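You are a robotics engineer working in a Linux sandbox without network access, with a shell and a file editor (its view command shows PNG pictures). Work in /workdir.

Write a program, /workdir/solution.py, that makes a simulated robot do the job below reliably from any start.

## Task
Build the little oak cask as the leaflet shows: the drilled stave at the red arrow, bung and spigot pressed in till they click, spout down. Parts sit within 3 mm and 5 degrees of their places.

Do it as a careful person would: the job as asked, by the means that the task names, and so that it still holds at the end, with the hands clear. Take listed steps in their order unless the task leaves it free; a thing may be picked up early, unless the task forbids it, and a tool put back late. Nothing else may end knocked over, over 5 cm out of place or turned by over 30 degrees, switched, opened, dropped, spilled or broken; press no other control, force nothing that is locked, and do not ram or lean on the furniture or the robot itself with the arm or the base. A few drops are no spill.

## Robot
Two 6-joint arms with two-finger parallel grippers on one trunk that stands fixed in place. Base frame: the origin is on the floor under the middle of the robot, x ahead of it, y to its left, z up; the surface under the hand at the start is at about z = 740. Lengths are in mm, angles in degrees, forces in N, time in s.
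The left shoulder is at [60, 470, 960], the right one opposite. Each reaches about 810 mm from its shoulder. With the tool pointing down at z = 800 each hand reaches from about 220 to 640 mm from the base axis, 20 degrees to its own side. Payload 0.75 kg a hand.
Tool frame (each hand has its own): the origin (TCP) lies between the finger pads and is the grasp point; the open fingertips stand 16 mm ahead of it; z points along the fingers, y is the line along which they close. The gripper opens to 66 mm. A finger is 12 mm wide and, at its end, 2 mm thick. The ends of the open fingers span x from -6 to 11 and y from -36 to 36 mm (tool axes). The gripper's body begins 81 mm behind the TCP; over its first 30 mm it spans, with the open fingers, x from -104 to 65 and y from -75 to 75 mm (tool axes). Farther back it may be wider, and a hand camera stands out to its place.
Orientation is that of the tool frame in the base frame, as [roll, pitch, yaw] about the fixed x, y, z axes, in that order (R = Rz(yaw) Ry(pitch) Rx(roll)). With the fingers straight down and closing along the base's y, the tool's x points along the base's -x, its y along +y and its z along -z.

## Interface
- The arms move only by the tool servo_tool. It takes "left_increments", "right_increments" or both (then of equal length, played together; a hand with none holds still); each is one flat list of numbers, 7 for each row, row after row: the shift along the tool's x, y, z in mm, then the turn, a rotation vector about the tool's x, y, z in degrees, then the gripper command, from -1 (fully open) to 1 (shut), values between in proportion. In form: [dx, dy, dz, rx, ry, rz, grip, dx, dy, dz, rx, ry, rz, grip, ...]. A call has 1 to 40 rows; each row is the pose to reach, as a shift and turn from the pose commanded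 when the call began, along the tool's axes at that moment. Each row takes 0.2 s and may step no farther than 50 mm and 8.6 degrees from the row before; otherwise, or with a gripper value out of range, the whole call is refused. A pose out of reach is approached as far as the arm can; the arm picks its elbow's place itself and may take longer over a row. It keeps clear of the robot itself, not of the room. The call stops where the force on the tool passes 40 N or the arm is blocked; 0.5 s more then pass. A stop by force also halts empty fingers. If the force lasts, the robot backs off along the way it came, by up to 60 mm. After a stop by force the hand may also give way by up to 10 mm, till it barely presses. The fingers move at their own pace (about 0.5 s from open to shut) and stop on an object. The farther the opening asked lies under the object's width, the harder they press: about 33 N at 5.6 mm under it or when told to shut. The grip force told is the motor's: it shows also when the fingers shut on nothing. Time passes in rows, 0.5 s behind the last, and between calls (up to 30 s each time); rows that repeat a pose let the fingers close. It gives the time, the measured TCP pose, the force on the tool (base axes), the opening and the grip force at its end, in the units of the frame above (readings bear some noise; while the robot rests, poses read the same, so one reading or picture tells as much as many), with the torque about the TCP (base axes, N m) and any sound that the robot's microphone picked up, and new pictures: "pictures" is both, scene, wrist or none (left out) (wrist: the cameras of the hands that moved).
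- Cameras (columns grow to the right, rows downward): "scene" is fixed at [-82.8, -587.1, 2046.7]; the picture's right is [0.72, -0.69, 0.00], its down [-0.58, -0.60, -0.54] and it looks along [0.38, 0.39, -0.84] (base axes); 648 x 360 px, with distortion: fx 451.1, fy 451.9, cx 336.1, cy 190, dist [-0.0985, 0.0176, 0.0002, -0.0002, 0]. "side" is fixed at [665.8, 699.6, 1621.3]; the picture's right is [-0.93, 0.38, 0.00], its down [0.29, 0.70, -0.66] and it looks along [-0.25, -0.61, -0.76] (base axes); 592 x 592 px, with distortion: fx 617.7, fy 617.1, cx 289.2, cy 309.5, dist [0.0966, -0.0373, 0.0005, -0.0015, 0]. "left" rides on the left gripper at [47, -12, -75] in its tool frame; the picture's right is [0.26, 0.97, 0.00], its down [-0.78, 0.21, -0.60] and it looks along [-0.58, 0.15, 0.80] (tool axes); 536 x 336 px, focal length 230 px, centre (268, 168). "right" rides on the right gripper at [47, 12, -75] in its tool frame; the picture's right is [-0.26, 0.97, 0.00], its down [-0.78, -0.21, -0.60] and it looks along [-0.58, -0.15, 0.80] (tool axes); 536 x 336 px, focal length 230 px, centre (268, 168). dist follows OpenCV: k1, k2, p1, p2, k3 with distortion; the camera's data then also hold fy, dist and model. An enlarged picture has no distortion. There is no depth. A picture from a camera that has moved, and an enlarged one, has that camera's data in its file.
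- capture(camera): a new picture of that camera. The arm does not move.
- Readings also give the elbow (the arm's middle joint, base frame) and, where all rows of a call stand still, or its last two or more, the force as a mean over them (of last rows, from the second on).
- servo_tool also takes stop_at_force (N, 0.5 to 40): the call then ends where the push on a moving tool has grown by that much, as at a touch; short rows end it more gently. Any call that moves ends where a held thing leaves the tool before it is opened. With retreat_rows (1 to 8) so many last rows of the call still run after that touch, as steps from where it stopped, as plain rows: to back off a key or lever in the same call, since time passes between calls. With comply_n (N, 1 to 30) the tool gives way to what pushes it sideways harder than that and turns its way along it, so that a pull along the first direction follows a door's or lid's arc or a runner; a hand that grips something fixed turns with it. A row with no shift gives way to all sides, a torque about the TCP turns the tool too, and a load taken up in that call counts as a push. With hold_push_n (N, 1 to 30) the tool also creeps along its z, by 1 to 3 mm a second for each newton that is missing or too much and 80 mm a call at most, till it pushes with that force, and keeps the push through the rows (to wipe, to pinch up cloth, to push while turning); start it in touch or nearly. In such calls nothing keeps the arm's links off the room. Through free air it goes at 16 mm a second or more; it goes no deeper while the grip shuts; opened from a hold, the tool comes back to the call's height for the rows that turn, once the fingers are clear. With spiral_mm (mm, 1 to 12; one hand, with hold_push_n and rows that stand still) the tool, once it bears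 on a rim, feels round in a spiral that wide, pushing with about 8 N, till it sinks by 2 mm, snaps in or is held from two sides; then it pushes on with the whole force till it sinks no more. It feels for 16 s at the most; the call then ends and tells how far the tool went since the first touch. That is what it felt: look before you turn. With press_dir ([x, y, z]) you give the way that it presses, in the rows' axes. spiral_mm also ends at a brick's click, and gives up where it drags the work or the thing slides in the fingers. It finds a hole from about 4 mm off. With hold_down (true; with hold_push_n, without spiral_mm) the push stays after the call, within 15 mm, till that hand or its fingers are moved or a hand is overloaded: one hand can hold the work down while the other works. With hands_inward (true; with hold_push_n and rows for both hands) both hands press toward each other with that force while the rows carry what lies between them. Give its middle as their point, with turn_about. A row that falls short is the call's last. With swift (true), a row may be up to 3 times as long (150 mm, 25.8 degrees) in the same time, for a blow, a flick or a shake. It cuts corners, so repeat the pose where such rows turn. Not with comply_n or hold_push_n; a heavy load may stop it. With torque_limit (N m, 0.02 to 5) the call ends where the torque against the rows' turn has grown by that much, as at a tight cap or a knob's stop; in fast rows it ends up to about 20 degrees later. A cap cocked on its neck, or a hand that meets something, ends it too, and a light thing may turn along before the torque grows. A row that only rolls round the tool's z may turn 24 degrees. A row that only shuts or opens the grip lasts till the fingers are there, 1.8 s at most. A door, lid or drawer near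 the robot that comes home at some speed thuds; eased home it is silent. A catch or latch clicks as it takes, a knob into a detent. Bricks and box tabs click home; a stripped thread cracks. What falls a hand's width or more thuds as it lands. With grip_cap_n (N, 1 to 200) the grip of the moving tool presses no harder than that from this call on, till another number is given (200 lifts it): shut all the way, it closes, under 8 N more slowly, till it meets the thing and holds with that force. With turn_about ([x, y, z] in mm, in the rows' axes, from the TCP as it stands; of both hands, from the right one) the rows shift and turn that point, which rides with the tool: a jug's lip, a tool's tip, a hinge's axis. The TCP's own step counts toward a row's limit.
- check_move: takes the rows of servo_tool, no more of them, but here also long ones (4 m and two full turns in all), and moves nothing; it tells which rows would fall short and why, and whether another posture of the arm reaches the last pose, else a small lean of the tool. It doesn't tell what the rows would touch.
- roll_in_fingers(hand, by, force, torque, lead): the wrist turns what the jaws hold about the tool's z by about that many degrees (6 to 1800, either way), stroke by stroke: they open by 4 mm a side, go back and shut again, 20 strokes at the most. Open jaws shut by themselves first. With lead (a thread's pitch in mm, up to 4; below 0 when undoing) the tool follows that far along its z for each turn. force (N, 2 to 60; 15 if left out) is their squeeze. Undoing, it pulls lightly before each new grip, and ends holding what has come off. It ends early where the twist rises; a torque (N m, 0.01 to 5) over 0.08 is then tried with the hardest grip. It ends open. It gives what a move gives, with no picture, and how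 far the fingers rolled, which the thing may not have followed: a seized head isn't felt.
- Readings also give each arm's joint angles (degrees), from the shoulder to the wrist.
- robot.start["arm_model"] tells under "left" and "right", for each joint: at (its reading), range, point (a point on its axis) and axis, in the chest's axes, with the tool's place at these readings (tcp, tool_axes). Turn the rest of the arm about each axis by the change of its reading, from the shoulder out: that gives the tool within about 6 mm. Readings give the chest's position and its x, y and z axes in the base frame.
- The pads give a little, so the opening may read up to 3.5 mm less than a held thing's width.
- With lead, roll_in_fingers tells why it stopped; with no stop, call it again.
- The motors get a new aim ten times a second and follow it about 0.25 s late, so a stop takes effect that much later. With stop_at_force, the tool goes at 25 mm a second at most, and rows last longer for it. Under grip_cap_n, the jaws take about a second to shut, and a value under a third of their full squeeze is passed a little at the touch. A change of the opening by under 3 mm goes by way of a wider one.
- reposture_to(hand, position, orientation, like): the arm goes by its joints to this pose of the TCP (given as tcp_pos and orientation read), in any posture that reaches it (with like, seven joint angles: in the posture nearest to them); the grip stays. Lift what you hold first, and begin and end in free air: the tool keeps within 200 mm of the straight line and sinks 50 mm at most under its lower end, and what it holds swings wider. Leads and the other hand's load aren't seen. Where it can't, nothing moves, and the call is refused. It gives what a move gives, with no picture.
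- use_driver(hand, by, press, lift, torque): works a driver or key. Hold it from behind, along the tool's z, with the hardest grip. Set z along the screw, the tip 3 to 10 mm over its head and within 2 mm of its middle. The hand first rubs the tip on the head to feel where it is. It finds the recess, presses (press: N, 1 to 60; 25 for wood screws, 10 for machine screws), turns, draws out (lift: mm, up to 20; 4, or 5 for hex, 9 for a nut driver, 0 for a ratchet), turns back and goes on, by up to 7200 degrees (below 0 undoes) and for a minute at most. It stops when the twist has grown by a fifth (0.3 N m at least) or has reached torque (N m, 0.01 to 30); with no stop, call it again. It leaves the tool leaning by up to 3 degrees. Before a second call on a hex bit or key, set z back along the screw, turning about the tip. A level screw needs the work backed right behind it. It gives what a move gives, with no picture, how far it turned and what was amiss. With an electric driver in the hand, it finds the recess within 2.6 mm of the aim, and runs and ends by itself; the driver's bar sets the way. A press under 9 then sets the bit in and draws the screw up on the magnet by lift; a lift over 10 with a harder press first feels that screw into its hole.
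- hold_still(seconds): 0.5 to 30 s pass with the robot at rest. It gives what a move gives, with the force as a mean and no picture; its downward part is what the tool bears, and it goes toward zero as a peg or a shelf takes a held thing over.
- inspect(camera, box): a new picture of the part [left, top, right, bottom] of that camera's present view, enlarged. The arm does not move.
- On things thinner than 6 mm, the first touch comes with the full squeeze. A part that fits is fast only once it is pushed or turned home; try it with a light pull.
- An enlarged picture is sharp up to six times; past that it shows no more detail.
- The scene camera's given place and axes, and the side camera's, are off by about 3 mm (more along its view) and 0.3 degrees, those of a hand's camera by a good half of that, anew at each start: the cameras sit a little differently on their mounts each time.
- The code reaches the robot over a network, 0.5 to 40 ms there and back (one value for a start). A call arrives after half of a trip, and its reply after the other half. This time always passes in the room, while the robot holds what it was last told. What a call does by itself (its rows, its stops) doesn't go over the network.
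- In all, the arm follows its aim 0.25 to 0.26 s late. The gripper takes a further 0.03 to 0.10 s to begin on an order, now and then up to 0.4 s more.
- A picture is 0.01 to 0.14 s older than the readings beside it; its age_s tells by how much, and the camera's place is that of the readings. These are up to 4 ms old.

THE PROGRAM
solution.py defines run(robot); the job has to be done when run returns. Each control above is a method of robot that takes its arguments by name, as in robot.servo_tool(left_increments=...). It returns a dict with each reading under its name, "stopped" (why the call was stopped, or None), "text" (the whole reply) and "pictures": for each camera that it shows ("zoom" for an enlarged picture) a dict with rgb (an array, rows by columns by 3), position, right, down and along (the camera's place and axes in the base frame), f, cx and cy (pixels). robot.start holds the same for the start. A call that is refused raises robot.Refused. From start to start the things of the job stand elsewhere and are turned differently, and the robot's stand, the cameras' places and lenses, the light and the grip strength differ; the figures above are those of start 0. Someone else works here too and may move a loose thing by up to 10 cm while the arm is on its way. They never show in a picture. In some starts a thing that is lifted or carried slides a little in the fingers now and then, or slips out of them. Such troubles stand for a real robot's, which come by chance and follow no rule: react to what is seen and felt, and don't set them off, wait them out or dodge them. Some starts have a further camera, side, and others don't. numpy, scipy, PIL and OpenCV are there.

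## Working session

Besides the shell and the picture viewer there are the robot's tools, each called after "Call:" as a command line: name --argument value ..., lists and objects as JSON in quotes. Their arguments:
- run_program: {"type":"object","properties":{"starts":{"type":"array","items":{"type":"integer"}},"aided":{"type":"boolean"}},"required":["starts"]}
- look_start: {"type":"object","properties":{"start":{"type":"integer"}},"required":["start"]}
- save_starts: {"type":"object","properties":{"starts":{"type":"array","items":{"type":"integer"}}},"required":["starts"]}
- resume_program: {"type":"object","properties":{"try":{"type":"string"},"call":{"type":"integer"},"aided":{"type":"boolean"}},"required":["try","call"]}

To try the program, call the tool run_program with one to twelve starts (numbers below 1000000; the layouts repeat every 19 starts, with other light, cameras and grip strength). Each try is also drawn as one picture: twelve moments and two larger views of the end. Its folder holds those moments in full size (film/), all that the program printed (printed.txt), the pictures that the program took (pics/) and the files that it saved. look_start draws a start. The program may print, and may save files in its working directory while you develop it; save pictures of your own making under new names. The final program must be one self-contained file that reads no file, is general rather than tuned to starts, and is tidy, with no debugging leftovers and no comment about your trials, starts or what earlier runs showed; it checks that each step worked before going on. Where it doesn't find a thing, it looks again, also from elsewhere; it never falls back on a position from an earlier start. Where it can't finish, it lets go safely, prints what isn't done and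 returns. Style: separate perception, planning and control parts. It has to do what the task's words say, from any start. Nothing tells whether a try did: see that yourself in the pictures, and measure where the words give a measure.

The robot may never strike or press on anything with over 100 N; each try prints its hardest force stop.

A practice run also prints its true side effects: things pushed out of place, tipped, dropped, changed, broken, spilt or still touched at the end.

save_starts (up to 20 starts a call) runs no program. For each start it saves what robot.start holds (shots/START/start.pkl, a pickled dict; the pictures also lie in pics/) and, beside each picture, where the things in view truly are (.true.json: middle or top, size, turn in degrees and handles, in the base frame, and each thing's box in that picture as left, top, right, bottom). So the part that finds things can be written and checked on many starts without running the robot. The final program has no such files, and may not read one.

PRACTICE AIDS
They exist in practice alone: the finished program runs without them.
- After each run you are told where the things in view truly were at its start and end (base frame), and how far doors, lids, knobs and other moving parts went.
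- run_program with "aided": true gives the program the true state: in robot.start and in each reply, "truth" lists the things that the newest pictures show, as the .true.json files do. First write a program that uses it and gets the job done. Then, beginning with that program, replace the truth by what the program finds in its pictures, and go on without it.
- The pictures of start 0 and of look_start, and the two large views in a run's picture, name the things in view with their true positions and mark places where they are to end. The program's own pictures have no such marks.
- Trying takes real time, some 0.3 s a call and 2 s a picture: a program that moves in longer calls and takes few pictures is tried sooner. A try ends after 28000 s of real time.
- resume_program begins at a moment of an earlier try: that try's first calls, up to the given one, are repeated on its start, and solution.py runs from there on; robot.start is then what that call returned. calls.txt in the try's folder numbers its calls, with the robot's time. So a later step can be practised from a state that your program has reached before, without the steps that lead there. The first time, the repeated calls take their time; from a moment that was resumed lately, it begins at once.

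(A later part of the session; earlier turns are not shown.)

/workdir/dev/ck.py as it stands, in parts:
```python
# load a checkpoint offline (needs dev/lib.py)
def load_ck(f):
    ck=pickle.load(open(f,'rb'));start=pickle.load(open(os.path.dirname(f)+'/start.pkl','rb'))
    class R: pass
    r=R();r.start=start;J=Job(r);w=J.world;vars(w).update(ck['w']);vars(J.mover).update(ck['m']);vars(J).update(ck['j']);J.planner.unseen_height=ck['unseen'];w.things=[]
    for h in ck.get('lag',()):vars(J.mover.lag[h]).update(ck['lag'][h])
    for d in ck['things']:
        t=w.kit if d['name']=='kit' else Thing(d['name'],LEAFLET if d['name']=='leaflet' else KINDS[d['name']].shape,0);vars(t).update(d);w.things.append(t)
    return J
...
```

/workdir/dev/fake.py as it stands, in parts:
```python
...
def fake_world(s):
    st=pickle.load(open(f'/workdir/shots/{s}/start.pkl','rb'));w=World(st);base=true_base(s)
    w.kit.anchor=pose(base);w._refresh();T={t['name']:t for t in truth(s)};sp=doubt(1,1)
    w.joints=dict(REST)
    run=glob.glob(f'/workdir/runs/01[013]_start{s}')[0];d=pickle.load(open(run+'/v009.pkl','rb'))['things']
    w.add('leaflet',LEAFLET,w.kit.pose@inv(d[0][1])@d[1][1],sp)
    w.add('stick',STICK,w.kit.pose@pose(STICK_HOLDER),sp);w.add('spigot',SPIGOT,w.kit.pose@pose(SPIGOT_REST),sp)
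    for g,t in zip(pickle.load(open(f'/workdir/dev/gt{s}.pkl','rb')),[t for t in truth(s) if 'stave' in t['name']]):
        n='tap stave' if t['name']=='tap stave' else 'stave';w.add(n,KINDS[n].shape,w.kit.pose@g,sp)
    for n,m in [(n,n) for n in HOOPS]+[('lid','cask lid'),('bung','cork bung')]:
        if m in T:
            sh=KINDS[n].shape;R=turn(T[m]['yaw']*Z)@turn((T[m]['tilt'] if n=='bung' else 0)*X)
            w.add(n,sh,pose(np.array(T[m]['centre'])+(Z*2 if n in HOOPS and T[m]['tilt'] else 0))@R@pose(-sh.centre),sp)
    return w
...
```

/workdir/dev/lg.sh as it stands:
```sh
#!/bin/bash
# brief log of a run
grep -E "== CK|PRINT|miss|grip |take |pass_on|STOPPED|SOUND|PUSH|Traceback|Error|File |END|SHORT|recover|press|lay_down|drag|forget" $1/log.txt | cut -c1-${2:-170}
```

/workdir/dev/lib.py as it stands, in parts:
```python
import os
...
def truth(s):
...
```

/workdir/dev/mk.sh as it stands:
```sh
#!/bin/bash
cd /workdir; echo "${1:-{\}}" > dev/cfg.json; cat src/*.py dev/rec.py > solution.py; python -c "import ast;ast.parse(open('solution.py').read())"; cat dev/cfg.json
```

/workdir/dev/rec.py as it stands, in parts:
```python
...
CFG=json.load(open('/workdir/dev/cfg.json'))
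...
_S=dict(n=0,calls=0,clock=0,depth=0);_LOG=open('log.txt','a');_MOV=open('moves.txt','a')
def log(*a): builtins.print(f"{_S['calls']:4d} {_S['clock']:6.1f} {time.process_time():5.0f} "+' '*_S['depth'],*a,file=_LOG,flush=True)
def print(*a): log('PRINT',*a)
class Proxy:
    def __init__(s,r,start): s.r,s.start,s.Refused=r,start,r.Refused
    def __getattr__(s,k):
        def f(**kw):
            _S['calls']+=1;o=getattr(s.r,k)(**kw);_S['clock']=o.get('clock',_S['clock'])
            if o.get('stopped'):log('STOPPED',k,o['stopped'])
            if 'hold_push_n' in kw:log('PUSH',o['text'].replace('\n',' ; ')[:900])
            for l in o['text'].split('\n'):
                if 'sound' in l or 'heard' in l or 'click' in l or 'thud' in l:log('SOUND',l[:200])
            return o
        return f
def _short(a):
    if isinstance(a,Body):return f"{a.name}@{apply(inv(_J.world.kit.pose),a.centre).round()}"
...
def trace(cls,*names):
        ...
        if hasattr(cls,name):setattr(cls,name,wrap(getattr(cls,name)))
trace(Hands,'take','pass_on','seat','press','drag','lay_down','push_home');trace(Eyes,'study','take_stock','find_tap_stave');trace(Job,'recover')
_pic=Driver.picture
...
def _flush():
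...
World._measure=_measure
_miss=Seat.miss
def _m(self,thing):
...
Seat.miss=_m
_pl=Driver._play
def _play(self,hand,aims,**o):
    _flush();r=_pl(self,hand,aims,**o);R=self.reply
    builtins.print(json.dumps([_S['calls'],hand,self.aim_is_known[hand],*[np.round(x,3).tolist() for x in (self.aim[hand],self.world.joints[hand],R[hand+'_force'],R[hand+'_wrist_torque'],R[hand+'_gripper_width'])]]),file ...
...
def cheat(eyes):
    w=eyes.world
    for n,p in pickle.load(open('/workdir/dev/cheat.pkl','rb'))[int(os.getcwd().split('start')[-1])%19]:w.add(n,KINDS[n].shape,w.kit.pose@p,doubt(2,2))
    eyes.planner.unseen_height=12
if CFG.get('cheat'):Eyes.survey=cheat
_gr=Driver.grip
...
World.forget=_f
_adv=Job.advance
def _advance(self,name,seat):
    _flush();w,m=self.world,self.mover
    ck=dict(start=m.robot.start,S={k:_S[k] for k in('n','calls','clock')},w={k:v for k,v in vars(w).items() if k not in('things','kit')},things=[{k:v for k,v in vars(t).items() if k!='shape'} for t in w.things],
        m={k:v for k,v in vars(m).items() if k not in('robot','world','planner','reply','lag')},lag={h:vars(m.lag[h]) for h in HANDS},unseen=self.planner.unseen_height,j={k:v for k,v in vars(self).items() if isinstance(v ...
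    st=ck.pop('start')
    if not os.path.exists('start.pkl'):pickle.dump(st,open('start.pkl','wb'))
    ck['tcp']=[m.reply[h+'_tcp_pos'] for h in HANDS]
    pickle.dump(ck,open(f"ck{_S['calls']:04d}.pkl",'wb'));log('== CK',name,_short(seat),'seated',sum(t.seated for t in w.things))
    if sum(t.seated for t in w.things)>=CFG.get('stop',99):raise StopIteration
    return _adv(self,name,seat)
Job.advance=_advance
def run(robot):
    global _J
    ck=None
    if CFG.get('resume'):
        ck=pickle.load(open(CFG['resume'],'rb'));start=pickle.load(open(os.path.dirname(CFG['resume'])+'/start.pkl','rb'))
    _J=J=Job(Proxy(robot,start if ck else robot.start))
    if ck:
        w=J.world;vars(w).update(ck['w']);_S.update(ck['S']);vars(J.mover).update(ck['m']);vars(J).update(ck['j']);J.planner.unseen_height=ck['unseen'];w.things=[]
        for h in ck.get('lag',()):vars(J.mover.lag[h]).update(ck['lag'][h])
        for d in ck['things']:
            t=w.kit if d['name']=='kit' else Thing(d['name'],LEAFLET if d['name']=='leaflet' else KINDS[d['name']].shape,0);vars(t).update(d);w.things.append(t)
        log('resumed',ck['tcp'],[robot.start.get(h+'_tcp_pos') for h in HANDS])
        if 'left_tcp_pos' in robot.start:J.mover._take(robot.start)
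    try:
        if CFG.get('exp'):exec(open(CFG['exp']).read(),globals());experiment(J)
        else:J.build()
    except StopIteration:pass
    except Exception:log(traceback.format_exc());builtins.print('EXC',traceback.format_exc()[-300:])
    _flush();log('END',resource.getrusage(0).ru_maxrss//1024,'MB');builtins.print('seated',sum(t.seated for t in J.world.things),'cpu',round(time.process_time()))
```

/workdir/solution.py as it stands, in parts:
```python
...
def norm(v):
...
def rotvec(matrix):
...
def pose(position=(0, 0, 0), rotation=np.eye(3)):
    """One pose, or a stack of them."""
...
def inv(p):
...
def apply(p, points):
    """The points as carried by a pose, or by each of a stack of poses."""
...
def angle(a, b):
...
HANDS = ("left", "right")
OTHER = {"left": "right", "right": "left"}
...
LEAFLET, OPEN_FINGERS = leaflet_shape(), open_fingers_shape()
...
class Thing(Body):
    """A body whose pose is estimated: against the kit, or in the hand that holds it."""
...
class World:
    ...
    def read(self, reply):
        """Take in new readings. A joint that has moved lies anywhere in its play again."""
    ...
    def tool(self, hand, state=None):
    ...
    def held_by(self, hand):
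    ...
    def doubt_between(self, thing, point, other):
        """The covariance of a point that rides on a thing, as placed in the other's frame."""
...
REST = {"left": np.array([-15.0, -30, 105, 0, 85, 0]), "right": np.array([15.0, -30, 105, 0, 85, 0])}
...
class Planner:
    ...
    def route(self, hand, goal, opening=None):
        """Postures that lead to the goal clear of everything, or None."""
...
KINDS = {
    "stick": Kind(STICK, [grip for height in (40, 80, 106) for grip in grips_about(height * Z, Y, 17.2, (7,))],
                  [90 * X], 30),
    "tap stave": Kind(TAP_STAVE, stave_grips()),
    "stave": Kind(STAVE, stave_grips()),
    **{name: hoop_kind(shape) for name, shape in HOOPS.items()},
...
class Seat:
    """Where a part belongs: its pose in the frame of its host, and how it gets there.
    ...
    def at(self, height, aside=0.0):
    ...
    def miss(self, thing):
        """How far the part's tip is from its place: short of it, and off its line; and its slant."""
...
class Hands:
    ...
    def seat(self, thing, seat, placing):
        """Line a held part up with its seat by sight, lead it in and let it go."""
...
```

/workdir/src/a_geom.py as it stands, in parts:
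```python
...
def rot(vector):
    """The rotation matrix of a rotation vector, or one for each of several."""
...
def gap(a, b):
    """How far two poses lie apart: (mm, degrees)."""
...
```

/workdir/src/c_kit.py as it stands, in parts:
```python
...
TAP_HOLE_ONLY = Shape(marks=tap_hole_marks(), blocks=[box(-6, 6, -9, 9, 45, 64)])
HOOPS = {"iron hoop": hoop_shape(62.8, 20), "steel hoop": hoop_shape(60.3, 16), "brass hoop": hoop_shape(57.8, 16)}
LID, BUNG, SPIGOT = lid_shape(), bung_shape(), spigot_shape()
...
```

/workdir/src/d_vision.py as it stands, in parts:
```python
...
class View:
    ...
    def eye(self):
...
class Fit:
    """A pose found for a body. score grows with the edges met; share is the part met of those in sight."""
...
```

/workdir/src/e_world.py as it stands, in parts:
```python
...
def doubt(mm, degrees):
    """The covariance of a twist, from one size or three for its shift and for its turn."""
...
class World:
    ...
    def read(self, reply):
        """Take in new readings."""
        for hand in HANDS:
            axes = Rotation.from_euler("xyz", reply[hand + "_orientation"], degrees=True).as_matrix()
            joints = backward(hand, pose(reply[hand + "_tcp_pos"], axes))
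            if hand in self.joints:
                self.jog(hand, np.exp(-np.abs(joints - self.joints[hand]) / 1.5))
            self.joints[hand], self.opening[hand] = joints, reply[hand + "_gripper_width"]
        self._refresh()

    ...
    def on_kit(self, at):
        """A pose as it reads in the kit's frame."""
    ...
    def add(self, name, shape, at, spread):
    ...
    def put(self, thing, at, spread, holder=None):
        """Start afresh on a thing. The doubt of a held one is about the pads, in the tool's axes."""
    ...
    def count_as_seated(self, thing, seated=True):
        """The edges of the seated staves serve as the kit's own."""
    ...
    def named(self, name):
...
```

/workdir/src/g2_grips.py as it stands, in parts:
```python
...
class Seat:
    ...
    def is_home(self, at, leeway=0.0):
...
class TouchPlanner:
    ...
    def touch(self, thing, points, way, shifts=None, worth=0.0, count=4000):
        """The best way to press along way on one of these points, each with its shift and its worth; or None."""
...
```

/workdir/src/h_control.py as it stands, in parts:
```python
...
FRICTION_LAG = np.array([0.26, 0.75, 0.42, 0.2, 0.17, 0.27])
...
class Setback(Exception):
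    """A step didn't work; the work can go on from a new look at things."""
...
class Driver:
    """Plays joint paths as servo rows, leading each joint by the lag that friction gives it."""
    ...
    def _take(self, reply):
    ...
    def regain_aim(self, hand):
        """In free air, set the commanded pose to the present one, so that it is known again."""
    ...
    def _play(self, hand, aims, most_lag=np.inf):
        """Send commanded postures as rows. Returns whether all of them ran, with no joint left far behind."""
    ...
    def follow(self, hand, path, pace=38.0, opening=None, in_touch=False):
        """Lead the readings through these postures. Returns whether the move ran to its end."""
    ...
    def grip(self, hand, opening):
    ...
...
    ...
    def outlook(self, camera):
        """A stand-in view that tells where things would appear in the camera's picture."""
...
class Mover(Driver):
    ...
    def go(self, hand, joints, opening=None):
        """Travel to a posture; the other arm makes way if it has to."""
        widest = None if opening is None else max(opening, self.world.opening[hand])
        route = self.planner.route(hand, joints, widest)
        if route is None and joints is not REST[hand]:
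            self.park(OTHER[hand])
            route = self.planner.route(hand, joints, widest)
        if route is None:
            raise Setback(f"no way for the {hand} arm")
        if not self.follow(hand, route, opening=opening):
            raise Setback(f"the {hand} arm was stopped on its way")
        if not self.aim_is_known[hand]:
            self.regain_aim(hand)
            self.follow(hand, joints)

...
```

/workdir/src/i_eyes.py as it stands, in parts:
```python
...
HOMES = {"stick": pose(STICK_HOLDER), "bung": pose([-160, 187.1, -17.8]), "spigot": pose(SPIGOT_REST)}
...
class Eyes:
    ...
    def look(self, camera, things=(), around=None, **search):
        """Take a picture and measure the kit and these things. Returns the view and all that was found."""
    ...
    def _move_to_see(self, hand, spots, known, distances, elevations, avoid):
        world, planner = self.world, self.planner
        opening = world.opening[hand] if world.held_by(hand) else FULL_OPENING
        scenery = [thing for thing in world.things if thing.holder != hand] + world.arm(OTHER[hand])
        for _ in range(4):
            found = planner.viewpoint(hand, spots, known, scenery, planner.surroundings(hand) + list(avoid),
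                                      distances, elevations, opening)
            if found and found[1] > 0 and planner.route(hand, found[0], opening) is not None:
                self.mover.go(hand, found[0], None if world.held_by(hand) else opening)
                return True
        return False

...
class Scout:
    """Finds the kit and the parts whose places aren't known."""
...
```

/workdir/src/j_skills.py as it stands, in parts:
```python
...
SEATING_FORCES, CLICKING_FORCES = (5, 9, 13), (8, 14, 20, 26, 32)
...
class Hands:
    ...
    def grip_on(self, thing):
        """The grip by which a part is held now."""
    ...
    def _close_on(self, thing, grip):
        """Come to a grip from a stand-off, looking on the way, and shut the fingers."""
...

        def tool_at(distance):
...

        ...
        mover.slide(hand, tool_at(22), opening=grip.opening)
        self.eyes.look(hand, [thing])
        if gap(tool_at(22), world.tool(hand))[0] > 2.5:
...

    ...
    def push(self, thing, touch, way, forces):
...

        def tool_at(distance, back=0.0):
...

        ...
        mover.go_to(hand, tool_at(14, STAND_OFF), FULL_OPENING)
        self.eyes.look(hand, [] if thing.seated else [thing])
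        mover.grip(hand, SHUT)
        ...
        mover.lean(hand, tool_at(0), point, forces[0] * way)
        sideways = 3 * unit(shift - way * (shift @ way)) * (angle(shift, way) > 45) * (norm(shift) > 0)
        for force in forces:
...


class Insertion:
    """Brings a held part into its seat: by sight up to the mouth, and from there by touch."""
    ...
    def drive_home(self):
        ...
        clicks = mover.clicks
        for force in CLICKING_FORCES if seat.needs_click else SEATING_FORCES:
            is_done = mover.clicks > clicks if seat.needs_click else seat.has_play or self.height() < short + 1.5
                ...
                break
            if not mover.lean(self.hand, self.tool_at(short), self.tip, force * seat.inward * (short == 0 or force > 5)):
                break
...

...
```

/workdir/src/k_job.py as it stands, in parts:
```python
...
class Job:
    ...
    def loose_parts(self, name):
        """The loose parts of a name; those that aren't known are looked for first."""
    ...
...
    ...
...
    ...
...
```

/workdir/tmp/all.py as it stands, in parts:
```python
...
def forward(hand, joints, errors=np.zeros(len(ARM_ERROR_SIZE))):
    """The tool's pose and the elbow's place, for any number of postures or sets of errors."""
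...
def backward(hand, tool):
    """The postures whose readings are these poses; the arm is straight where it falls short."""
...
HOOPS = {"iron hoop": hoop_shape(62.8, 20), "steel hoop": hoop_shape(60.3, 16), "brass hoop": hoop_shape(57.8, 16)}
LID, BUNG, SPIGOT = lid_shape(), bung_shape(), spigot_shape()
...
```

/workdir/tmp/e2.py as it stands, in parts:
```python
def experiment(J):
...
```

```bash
            return [thing for thing in self.world.named(name) if not thing.seated]

        if name == "tap stave" and not known():
            self.scout.find_tap_stave()
        if not known():
            self.scout.seek(name)
        elif name == "stave" and self.scout.lacking(name) and len(known()) % 3 == 0:
            self.scout.take_stock(USUAL_ZONES[name], [name], 6)
        if not known():
            raise Setback(f"no {name} is to be seen")
        return known()

    def fetch(self, seat):
        loose = self.loose_parts(seat.name)
        lasts = self.last_grips(loose[0], seat)
        if not lasts:
            raise Setback(f"no hand can reach the place of the {seat.name}")
        for most in (2400, 20000):
            thing = self.choose(loose, lasts, most)
            if thing:
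                break
        else:
            return self.dislodge(loose[self.tally["drags"] % len(loose)])
        self.check_on(thing)
        plan = self.grips.chain(thing, self.grips.ways_to_take(thing, lasts, self.shunned, most), lasts)
        if not plan:
            return self.dislodge(thing)
        self.shunned.append(thing.pose @ plan[1].pose)
        self.tally["passes"] = 0
        self.hands.take(thing, plan[1])

    def check_on(self, thing):
        """Make sure that a loose part still lies where and as it did."""
        self.world.loosen(thing, doubt(1.5, 1.5))
        views = first_finds(self.eyes.studies(thing, hand_near(thing.centre), spots_on(thing)), 1)
        if not views:
            raise Lost(thing)
        if "stave" in thing.name:
            self.eyes.check_ends(thing, views)

    def dislodge(self, thing):
        """Drag a part that can't be gripped where it lies."""
        self.tally["drags"] += 1
        self.check_on(thing)
        touch = self.touches.drag(thing)
        if not touch:
            raise Setback(f"the {thing.name} can be neither gripped nor dragged")
        self.hands.push(thing, touch, -Z, (5,))
        self.check_on(thing)

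    def deliver(self, thing, seat):
        """Seat a held part, or else pass it to a better grip, or else lay it down."""
        grip, passes = self.hands.grip_on(thing), self.tally["passes"]
        placing = self.grips.placings(grip.hand, thing, [grip], seat, 1.5 if passes < 2 else 3)[0]
        if placing and self.tally["insertions"] < 3:
            self.tally["insertions"] += 1
            return Insertion(self.eyes, thing, seat, placing).run()
        self.tally["insertions"] = 0
        plan = self.grips.chain(thing, [grip], self.last_grips(thing, seat)) if passes < 5 else None
        if plan:
            self.tally["passes"] += 1
            return self.hands.pass_on(thing, *plan[2:])
        self.lay_down(thing)

    def lay_down(self, thing):
        tool = self.touches.resting_place(thing)
        if tool is None:
            raise Setback(f"no place to lay the {thing.name} down")
        self.hands.lay_down(thing, tool)

    def settle(self, seat):
        """Check a part that has been let go. If it isn't home, press on it; if that doesn't help, take it anew."""
        thing, presses = seat.thing, self.tally["presses"]
        self.eyes.examine(seat)
        lacks_click = seat.needs_click and not seat.has_clicked and presses < 2
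        if seat.is_home(thing.pose, min(0.3 * presses, 0.9)) and not lacks_click:
            if "stave" in thing.name:
                self.world.put(thing, seat.at(0), doubt(0.2, 0.2))
            return self.world.count_as_seated(thing)
        short = seat.miss(thing.pose)[0]
        if thing.name not in HOOPS and (presses % 4 == 3 or (short < 1 and not lacks_click)):
            seat.thing = None
        self.tally["presses"] += 1
        if seat.thing:
            points = pressing_points(thing, seat)
            shifts = np.tile(np.clip(short, 0, 8) * seat.inward, (len(points), 1))
            touch = self.touches.touch(thing, points, seat.inward, shifts)
            if not touch:
                raise Setback(f"no hand can press on the {thing.name}")
            seat.has_clicked |= self.hands.push(thing, touch, seat.inward,
                                                CLICKING_FORCES if seat.needs_click else SEATING_FORCES[:presses + 1])

    def advance(self, seat):
        """Bring a seat's part one move nearer to it. Returns whether the seat is filled."""
        held = [thing for thing in self.world.things if thing.holder]
        self.planner.unseen_height = 50 if any(map(self.scout.lacking, KINDS)) else 12
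        if held:
            self.deliver(held[0], seat)
        elif seat.thing in self.world.things:
            self.settle(seat)
        else:
            self.fetch(seat)
        return seat.is_filled

    def recover(self, thing):
        """Find a part again that was lost sight of."""
        if thing.holder:
            self.world.loosen(thing, AFTER_A_CARRY)
            self.tally["doubts"] += 1
            if self.tally["doubts"] % 3 and self.eyes.find_in_hand(thing):
                return
            self.lay_down(thing)
        for seat in self.seats:
            if seat.thing is thing:
                seat.thing = None
        self.scout.seek_around(thing)

    def persist(self, move, *arguments):
        """Repeat a move, through setbacks, till it reports success. Returns whether it did."""
        self.tally, self.shunned, lost = Counter(), [], None
        for _ in range(MOST_MOVES):
            try:
                if lost:
                    thing, lost = lost, None
                    self.recover(thing)
                if move(*arguments):
                    return True
            except (Setback, self.robot.Refused) as setback:
                print(f"Setback: {setback}.")
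                lost = getattr(setback, "thing", None)
                self.tally["setbacks"] += 1
                if self.tally["setbacks"] > MOST_SETBACKS:
                    break
        return False

    def review(self, stage):
        for seat in self.eyes.review(stage):
            self.world.count_as_seated(seat.thing, False)
        return True

    def prepare(self):
        return self.persist(self.scout.get_bearings) and self.persist(self.scout.survey)

    def assemble(self):
        """Fill the seats in their order; after each stage, look it over and mend what has come loose."""
        def fill(stage):
            return all(seat.is_filled or self.persist(self.advance, seat) for seat in stage)

        return all(fill(stage) and self.persist(self.review, stage) and fill(stage) for stage in self.stages)

    def withdraw(self):
        """Lay down what is held, and bring both arms clear."""
        for thing in [thing for thing in self.world.things if thing.holder]:
            self.lay_down(thing)
        for hand in HANDS:
            self.mover.park(hand)
        return True


def run(robot):
    job = Job(robot)
    if job.prepare():
        job.assemble()
    job.persist(job.withdraw)
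    undone = [seat.name for seat in job.seats if not seat.is_filled]
    print("Not in place: " + ", ".join(undone) + "." if undone else "The cask is built.")
E
python - <<'E'
def sub(f,a,b,n=1):
    s=open(f).read();assert s.count(a)>=1,(f,a);open(f,'w').write(s.replace(a,b,n))
sub('/workdir/src/h_control.py','''    def _shift_aim(self''','''    def force(self, hand):
        return norm(np.array(self.reply[hand + "_force"]))

    def _shift_aim(self''')
sub('/workdir/src/h_control.py','''    def grip(self, hand, opening):
        self.opening[hand] = opening
''','''    def grip(self, hand, opening):
        self.opening[hand] = min(opening, FULL_OPENING)
''')
E
cat tmp/p2.py
```

```text
exec(open('dev/lib.py').read());exec(open('dev/fake.py').read())
for s in map(int,sys.argv[1:]):
    w=fake_world(s);P=Planner(w);G=GripPlanner(P);st=[t for t in w.things if t.name=='stave'];keep=[t for t in w.things if t.name in('kit','leaflet')];o=[]
    t0=time.process_time()
    for t in st:
        w.things=keep+[t];f=G.ways_to_take(t,[]);b=min(f,key=lambda g:g.cost,default=None);o.append(round(b.cost,1) if b else None)
        if not b or b.cost>3.5:print('  ',s,len(f),b and (round(b.cost,1),b.pose[:3,1].round(2)),'kit',apply(inv(w.kit.pose),t.centre).round(),'axis',t.pose[:3,2],'out',t.pose[:3,0],'r',norm((t.centre-SHOULDER['left'])[:2]).round())
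    print(s,o,round(time.process_time()-t0))
```

```bash
cd /workdir && cat > dev/sub.py <<'E'
def sub(f,a,b,n=1):
    f='/workdir/'+f;s=open(f).read();assert s.count(a)>=1,(f,a);open(f,'w').write(s.replace(a,b,n))
E
python - <<'E'
exec(open('dev/sub.py').read())
sub('src/j_skills.py','self.eyes.look(hand, [] if thing.seated else [thing])','self.eyes.look(hand, [thing])')
sub('src/j_skills.py',' * (angle(shift, way) > 45) * (norm(shift) > 0)',' * (angle(shift, way) > 45)')
sub('src/j_skills.py','for force in CLICKING_FORCES if seat.needs_click else SEATING_FORCES:','for force in CLICKING_FORCES if seat.needs_click else (0,) * int(short > 0) + SEATING_FORCES:')
sub('src/j_skills.py','force * seat.inward * (short == 0 or force > 5))','force * seat.inward)')
sub('src/h_control.py','''        """Travel to a posture; the other arm makes way if it has to."""''','''        """Travel to a posture; the other arm makes way if it has to and is free."""''')
sub('src/h_control.py','if route is None and joints is not REST[hand]:','if route is None and joints is not REST[hand] and not self.world.held_by(OTHER[hand]):')
sub('src/h_control.py','''            raise Setback(f"no way for the {hand} arm")
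        if not''','''            raise Setback(f"no way for the {hand} arm")
        self.travel(hand, route, opening)

    def travel(self, hand, route, opening=None):
        if not''')
sub('src/h_control.py','''            self.regain_aim(hand)
            self.follow(hand, joints)''','''            self.regain_aim(hand)
            self.follow(hand, route[-1])''')
sub('src/i_eyes.py','''            if found and found[1] > 0 and planner.route(hand, found[0], opening) is not None:
                self.mover.go(hand, found[0], None if world.held_by(hand) else opening)
''','''            route = planner.route(hand, found[0], opening) if found and found[1] > 0 else None
            if route is not None:
                self.mover.travel(hand, route, None if world.held_by(hand) else opening)
''')
sub('src/k_job.py','''        loose = self.loose_parts(seat.name)
''','''        """Take up a part for a seat; one that is stuck in the seat comes first."""
        loose = self.loose_parts(seat.name)
        loose = [thing for thing in loose if norm(thing.centre - apply(seat.at(0), thing.shape.centre)) < 30] or loose
''')
s=open('dev/rec.py').read()
a=s.index("_miss=Seat.miss");b=s.index("_pl=Driver._play")
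s=s[:a]+'''def _report(tag,thing,seat):
    _flush();rel=inv(seat.at(0))@thing.pose
    log(tag,np.array(seat.miss(thing.pose)),'tip',apply(rel,seat.tip)-seat.tip,'rot',rotvec(rel)[:2],'sd',round(_J.world.doubt_between(thing,seat.tip,seat.host),2))
_wa=Eyes.watch
def _watch(self,thing,seat,*a):
    _report('pre',thing,seat);r=_wa(self,thing,seat,*a);_report('miss' if r else 'miss UNSEEN',thing,seat);return r
Eyes.watch=_watch
_fis=Eyes._fit_in_seat
def _fit(self,seat,views):
    _flush();f=_fis(self,seat,views);log('miss fit',seat.name,len(views),'views',f'{f.score:.0f}/{f.share:.2f}/{f.in_sight:.0f}',np.array(seat.miss(self.world.kit.pose@f.pose)),'home' if seat.is_home(self.world.kit.pose@f.pose) else 'NOT HOME');return f
Eyes._fit_in_seat=_fit
_le=Driver.lean
def _lean(self,hand,tool,point,force):
    r=_le(self,hand,tool,point,force);log('lean',hand,force.round(1),'F',self.reply[hand+'_force'],'off',(self.world.tool(hand)-tool)[:3,3],'ok' if r else 'CUT');return r
Driver.lean=_lean
'''+s[b:]
s=s.replace('''def _play(self,hand,aims,**o):
    _flush();r=_pl(self,hand,aims,**o)''','''def _play(self,hand,aims,*o):
    _flush();r=_pl(self,hand,aims,*o)''')
s=s.replace('''            if 'hold_push_n' in kw:log('PUSH',o['text'].replace('\\n',' ; ')[:900])
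            for l in o['text'].split('\\n'):
                if 'sound' in l or 'heard' in l or 'click' in l or 'thud' in l:log('SOUND',l[:200])
''','''            if k not in('capture','inspect'):
                for l in o['text'].split('\\n'):
                    if l.strip() and not l.startswith(('clock','left_','right_','chest')):
                        key=''.join(c for c in l if c.isalpha())[:60];_SEEN[key]+=1
                        if _SEEN[key]<3 or any(x in l for x in('sound','heard','click','thud')):log('TEXT',l[:260])
''').replace("class Proxy:","_SEEN=Counter()\nclass Proxy:")
s=s.replace("trace(Hands,'take','pass_on','seat','press','drag','lay_down','push_home');trace(Eyes,'study','take_stock','find_tap_stave');trace(Job,'recover')",
"trace(Hands,'take','pass_on','push','lay_down');trace(Eyes,'examine','review','find_in_hand');trace(Scout,'take_stock','find_tap_stave');trace(Job,'recover','check_on','dislodge');trace(Insertion,'hover','drive_home')\n_ii=Insertion.__init__\ndef _init(self,*a):log('insertion',*map(_short,a[1:]),_short(_J.hands.grip_on(a[1])));_ii(self,*a)\nInsertion.__init__=_init")
s=s.replace("eyes.planner.unseen_height=12\nif CFG.get('cheat'):Eyes.survey=cheat","eyes.planner.unseen_height=12;return True\nif CFG.get('cheat'):Scout.survey=cheat")
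a=s.index("_adv=Job.advance")
s=s[:a]+open('/dev/stdin').read() if False else s[:a]
s+='''_adv=Job.advance
def _advance(self,seat):
    _flush();w,m=self.world,self.mover
    ck=dict(S={k:_S[k] for k in('n','calls','clock')},w={k:v for k,v in vars(w).items() if k not in('things','kit')},things=[{k:v for k,v in vars(t).items() if k!='shape'} for t in w.things],
        m={k:v for k,v in vars(m).items() if k not in('robot','world','planner','reply','lag')},lag={h:vars(m.lag[h]) for h in HANDS},unseen=self.planner.unseen_height,
        seats=[(w.things.index(s.thing) if s.thing in w.things else None,s.has_clicked) for s in self.seats],tcp=[m.reply[h+'_tcp_pos'] for h in HANDS])
    if not os.path.exists('start.pkl'):pickle.dump(m.robot.start,open('start.pkl','wb'))
    pickle.dump(ck,open(f"ck{_S['calls']:04d}.pkl",'wb'));log('== CK',seat.name,_short(seat),'seated',sum(t.seated for t in w.things))
    if sum(t.seated for t in w.things)>=CFG.get('stop',99) or time.time()-_T0>CFG.get('limit',1e9):raise _Stop
    return _adv(self,seat)
Job.advance=_advance;_T0=time.time()
class _Stop(Exception):pass
def restore(J,ck):
    w=J.world;vars(w).update(ck['w']);vars(J.mover).update(ck['m']);J.planner.unseen_height=ck['unseen'];w.things=[]
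    for h in ck.get('lag',()):vars(J.mover.lag[h]).update(ck['lag'][h])
    for d in ck['things']:
        t=w.kit if d['name']=='kit' else Thing(d['name'],LEAFLET if d['name']=='leaflet' else KINDS[d['name']].shape,0);vars(t).update(d);w.things.append(t)
    for s,(k,c) in zip(J.seats,ck['seats']):s.thing,s.has_clicked=None if k is None else w.things[k],c
    w.count_as_seated(w.kit,False)
def run(robot):
    global _J
    ck=None
    if CFG.get('resume'):
        ck=pickle.load(open(CFG['resume'],'rb'));start=pickle.load(open(os.path.dirname(CFG['resume'])+'/start.pkl','rb'))
    _J=J=Job(Proxy(robot,start if ck else robot.start))
    if ck:
        restore(J,ck);_S.update(ck['S'])
        log('resumed',ck['tcp'],[robot.start.get(h+'_tcp_pos') for h in HANDS])
        if 'left_tcp_pos' in robot.start:J.mover._take(robot.start)
        if any(s.thing for s in J.stages[1]):J.stages=J.stages[1:]
    try:
        if CFG.get('exp'):exec(open(CFG['exp']).read(),globals());experiment(J)
        else:
            if ck or J.prepare():J.assemble()
            J.persist(J.withdraw)
    except _Stop:pass
    except Exception:log(traceback.format_exc());builtins.print('EXC',traceback.format_exc()[-300:])
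    _flush();log('END',resource.getrusage(0).ru_maxrss//1024,'MB',round(time.time()-_T0),'s');builtins.print('seated',sum(t.seated for t in J.world.things),'cpu',round(time.process_time()))
'''
open('dev/rec.py','w').write(s)
open('dev/ck.py','w').write('''# load a checkpoint offline (needs dev/lib.py)
_s=open('/workdir/dev/rec.py').read();exec(_s[_s.index('def restore'):_s.index('def run(')])
def load_ck(f):
    ck=pickle.load(open(f,'rb'));start=pickle.load(open(os.path.dirname(f)+'/start.pkl','rb'))
    class R: pass
    r=R();r.start=start;J=Job(r);restore(J,ck);return J
def moves(run): return [[np.array(x) if isinstance(x,list) else x for x in json.loads(l)] for l in open(run+'/moves.txt')]
''')
open('dev/lg.sh','w').write('''#!/bin/bash
# brief log of a run
grep -E "== CK|PRINT|miss|grip |take |pass_on|insertion|STOPPED|TEXT|lean|Traceback|Error|File |END|SHORT|recover|push|lay_down|dislodge|forget" $1/log.txt | cut -c1-${2:-170}
''')
E
grep -n "cheat\|_play" dev/rec.py | head; dev/mk.sh '{}'; python -m pyflakes solution.py 2>&1 | head -20
```

```text
82:_pl=Driver._play
83:def _play(self,hand,aims,*o):
86:Driver._play=_play
94:def cheat(eyes):
96:    for n,p in pickle.load(open('/workdir/dev/cheat.pkl','rb'))[int(os.getcwd().split('start')[-1])%19]:w.add(n,KINDS[n].shape,w.kit.pose@p,doubt(2,2))
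98:if CFG.get('cheat'):Scout.survey=cheat
{}
python3.13: No module named pyflakes
```

```bash
cd /workdir && cat > dev/mock.py <<'E'
# offline dry run of the whole job: ideal arms, belief = truth.  usage: mock.py layout [first seat] [press]
exec(open('/workdir/dev/lib.py').read());exec(open('/workdir/dev/fake.py').read())
import traceback
s=int(sys.argv[1]);first=int(sys.argv[2]) if len(sys.argv)>2 else 0;PRESS=len(sys.argv)>3
st=pickle.load(open(f'/workdir/shots/{s}/start.pkl','rb'))
class Mock:
    class Refused(Exception):pass
    start=st;t=0;calls=0;pics=0;width=0
    def __init__(m):
        m.q=dict(REST);m.cmd={h:forward(h,REST[h])[0] for h in HANDS};m.w={h:66. for h in HANDS}
    def reply(m):
        r=dict(stopped=None,text='',clock=m.t);m.calls+=1
        for h in HANDS:
            p=forward(h,m.q[h])[0];r.update({h+'_tcp_pos':p[:3,3],h+'_orientation':Rotation.from_matrix(p[:3,:3]).as_euler('xyz',degrees=True),h+'_gripper_width':m.w[h],h+'_force':[0,0,0]})
        return r
    def servo_tool(m,**k):
        (key,inc),=k.items();h=key.split('_')[0];R=np.reshape(inc,(-1,7));assert len(R)<=40 and np.abs(R[:,6]).max()<=1
        P=pose(R[:,:3],rot(R[:,3:6]));mm,dg=gap(np.vstack([np.eye(4)[None],P[:-1]]),P)
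        if mm.max()>50 or dg.max()>8.6:raise m.Refused(f'step {mm.max()} {dg.max()}')
        for p in P:
            a=backward(h,m.cmd[h]@p);m.q[h]=np.clip(m.q[h],a-FRICTION_LAG,a+FRICTION_LAG)
        m.cmd[h]=m.cmd[h]@P[-1];m.t+=.2*len(R)+.5;o=(1-R[-1,6])*33
        m.w[h]=o if o>1 else (m.w[h] if J.world.held_by(h) else m.width);return m.reply()
    def reposture_to(m,hand,**k):m.cmd[hand]=forward(hand,m.q[hand])[0];return m.reply()
robot=Mock();J=Job(robot);w=J.world;f=fake_world(s);w.kit.anchor=f.kit.anchor;w.read(robot.reply());J.mover.aim=dict(w.joints)
for t in f.things[1:]:w.add(t.name,t.shape,t.pose,doubt(1,1))
if not w.named('bung'):w.add('bung',BUNG,w.kit.pose@HOMES['bung'],doubt(1,1))
J.planner.unseen_height=12
def pic(self,c,around=None):robot.pics+=1;return self.outlook(c)
Driver.picture=pic
World.measure=lambda self,name,view,thing,*a,**k:Fit(thing.pose,doubt(.2,.2),50,.7,100,50)
World.doubt_between=lambda *a:.3
def locate(views,body,*a,**k):return Fit(body.pose,doubt(.2,.2),50-body.pose[2,3]*.001,.7,100,50)
Eyes.check_ends=lambda *a:False
done=set()
def fis(self,seat,views):
    h=0
    if PRESS and seat not in done and not seat.is_filled:
        h=seat.perches[1] if seat.name not in HOOPS else seat.engage-(150-73 if seat.name=='iron hoop' else 150-123.3 if seat.name=='steel hoop' else 8)
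    return Fit(w.on_kit(seat.at(h)),doubt(.2,.2),50,.7,100)
Eyes._fit_in_seat=fis
_c=Hands._close_on
def c(self,thing,grip):
    robot.width=grip.width-1;print(f'   grip {grip.hand} c{grip.cost:.1f} f{grip.family} w{grip.width:.0f}',end='');return _c(self,thing,grip)
Hands._close_on=c
_p=Hands.push
def p(self,thing,touch,*a):
    robot.width=0;print(f'   push {touch.hand} c{touch.cost:.1f}',end='');done.update(x for x in J.seats if x.thing is thing);return _p(self,thing,touch,*a)
Hands.push=p
_i=Insertion.run
def i(self):print(f'   insert {self.hand} c{self.placing.cost:.1f} s{self.placing.short:.1f} o{self.placing.opening:.0f} tilt{angle(self.tool_at(0)[:3,2],-Z):.0f}',end='');return _i(self)
Insertion.run=i
_ff=first_finds
def first_finds(s,n):
    r=_ff(s,n)
    if len(r)<n:print(f' [views {len(r)}/{n}]',end='')
    return r
for k,seat in enumerate(J.seats):
    if k<first:
        t=[t for t in w.named(seat.name) if not t.seated][0];w.put(t,seat.at(0),doubt(.2,.2));seat.thing=t;w.count_as_seated(t);continue
    t0,T0=time.process_time(),robot.t;print(k,seat.name,end='')
    ok=J.persist(J.advance,seat);print(f' | {ok} cpu {time.process_time()-t0:.0f} sim {robot.t-T0:.0f}',flush=True)
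    if not ok:break
    if seat is J.stages[0][-1] or seat is J.stages[1][-1]:J.persist(J.review,J.stages[seat is J.stages[1][-1]])
J.persist(J.withdraw);print('sim',round(robot.t),'calls',robot.calls,'pics',robot.pics,'cpu',round(time.process_time()))
E
(timeout 560 python dev/mock.py 0 > tmp/o1 2>&1 &  timeout 560 python dev/mock.py 1 11 press > tmp/o2 2>&1; wait); cat tmp/o1 tmp/o2 | cut -c1-260
```

```text
0 stick   grip left c0.0 f19 w17   insert left c0.2 s0.0 o30 tilt45 | True cpu 7 sim 42
1 tap stave   grip left c0.0 f11 w15   insert left c0.2 s0.0 o27 tilt60 | True cpu 7 sim 36
2 stave   grip left c0.0 f147 w12   grip right c0.8 f300 w33   insert right c0.6 s0.0 o45 tilt60 | True cpu 9 sim 60
3 stave   grip right c2.4 f-1 w44   grip left c0.5 f127 w12   insert left c0.4 s0.0 o25 tilt75 | True cpu 11 sim 64
4 stave   grip left c0.4 f-1 w37   grip right c0.4 f73 w15   insert right c0.3 s0.0 o27 tilt75 | True cpu 14 sim 80
5 stave   grip left c0.2 f155 w34   grip right c0.0 f277 w9   grip left c0.5 f127 w12   insert left c0.4 s0.0 o25 tilt75 | True cpu 10 sim 84
/workdir/tmp/all.py:1946: UserWarning: Gimbal lock detected. Setting third angle to zero since it is not possible to uniquely determine all angles.
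  self._take(self.robot.servo_tool(**{hand + "_increments": increments}))
6 stave   grip left c0.4 f-1 w37   grip right c0.5 f220 w12   insert right c0.5 s0.0 o25 tilt90 | True cpu 13 sim 71
7 stave   grip left c0.4 f-1 w36   grip right c0.9 f272 w9   insert right c0.7 s0.0 o22 tilt45 | True cpu 8 sim 75
8 stave   grip left c1.3 f-1 w39   grip right c0.7 f280 w9   insert right c0.6 s0.0 o22 tilt30 | True cpu 12 sim 58
9 stave   grip left c1.9 f-1 w38   grip right c1.6 f336 w9   insert right c0.8 s0.0 o22 tilt30 | True cpu 15 sim 75
10 stave   grip left c0.2 f49 w36   grip right c0.0 f127 w12   grip left c2.3 f347 w9   insert left c1.2 s0.0 o22 tilt45 | True cpu 9 sim 85
11 iron hoop   grip right c0.0 f0 w2   insert right c1.6 s119.0 o10 tilt45 | True cpu 6 sim 48
12 steel hoop   grip right c0.0 f0 w2   insert right c2.6 s71.0 o15 tilt45 | True cpu 14 sim 59
13 brass hoop   grip right c0.0 f11 w2   insert right c2.6 s20.7 o15 tilt45 | True cpu 8 sim 55
14 lid   grip right c0.0 f31 w40   insert right c0.1 s0.0 o52 tilt45 | True cpu 12 sim 40
15 bung   grip right c0.2 f62 w28   insert right c0.8 s0.0 o40 tilt45   push right c0.7   push right c0.7 | True cpu 20 sim 116
16 spigot   grip left c0.0 f40 w15   insert left c0.2 s0.0 o28 tilt30   push right c0.3   push right c0.3 | True cpu 12 sim 132
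sim 1235 calls 437 pics 336 cpu 199
11 iron hoop   grip right c0.0 f0 w2   insert right c1.7 s122.0 o15 tilt45   push left c1.7 | True cpu 11 sim 78
12 steel hoop   grip right c0.0 f11 w2   insert right c2.4 s69.0 o15 tilt45   push left c1.6 | True cpu 11 sim 76
13 brass hoop   grip right c0.0 f11 w2   insert right c2.6 s20.7 o15 tilt45   push left c0.9 | True cpu 8 sim 74
14 lid   grip right c0.3 f4 w40   insert right c0.5 s0.0 o52 tilt60   push left c0.9 | True cpu 12 sim 76
15 bung   grip left c0.3 f34 w28   insert left c0.5 s0.0 o40 tilt60   push left c0.9   push left c0.9 | True cpu 18 sim 117
16 spigot   grip left c0.0 f40 w15   insert left c0.2 s0.0 o28 tilt30   push left c0.2   push left c0.2 | True cpu 8 sim 108
sim 567 calls 219 pics 151 cpu 72
```

```bash
cd /workdir && python - <<'E'
exec(open('dev/sub.py').read())
sub('dev/rec.py',"or time.time()-_T0>CFG.get('limit',1e9):raise _Stop","or time.time()-_T0>CFG.get('limit',1e9) or os.path.exists('STOP'):raise _Stop")
E
mkdir -p old/src5 && cp src/*.py old/src5/ && dev/mk.sh '{"limit":4800}' && df -h /workdir | tail -1 && du -sh runs
```

```text
{"limit":4800}
/dev/vda        252G  2.4G   79G   3% /
803M	runs
```

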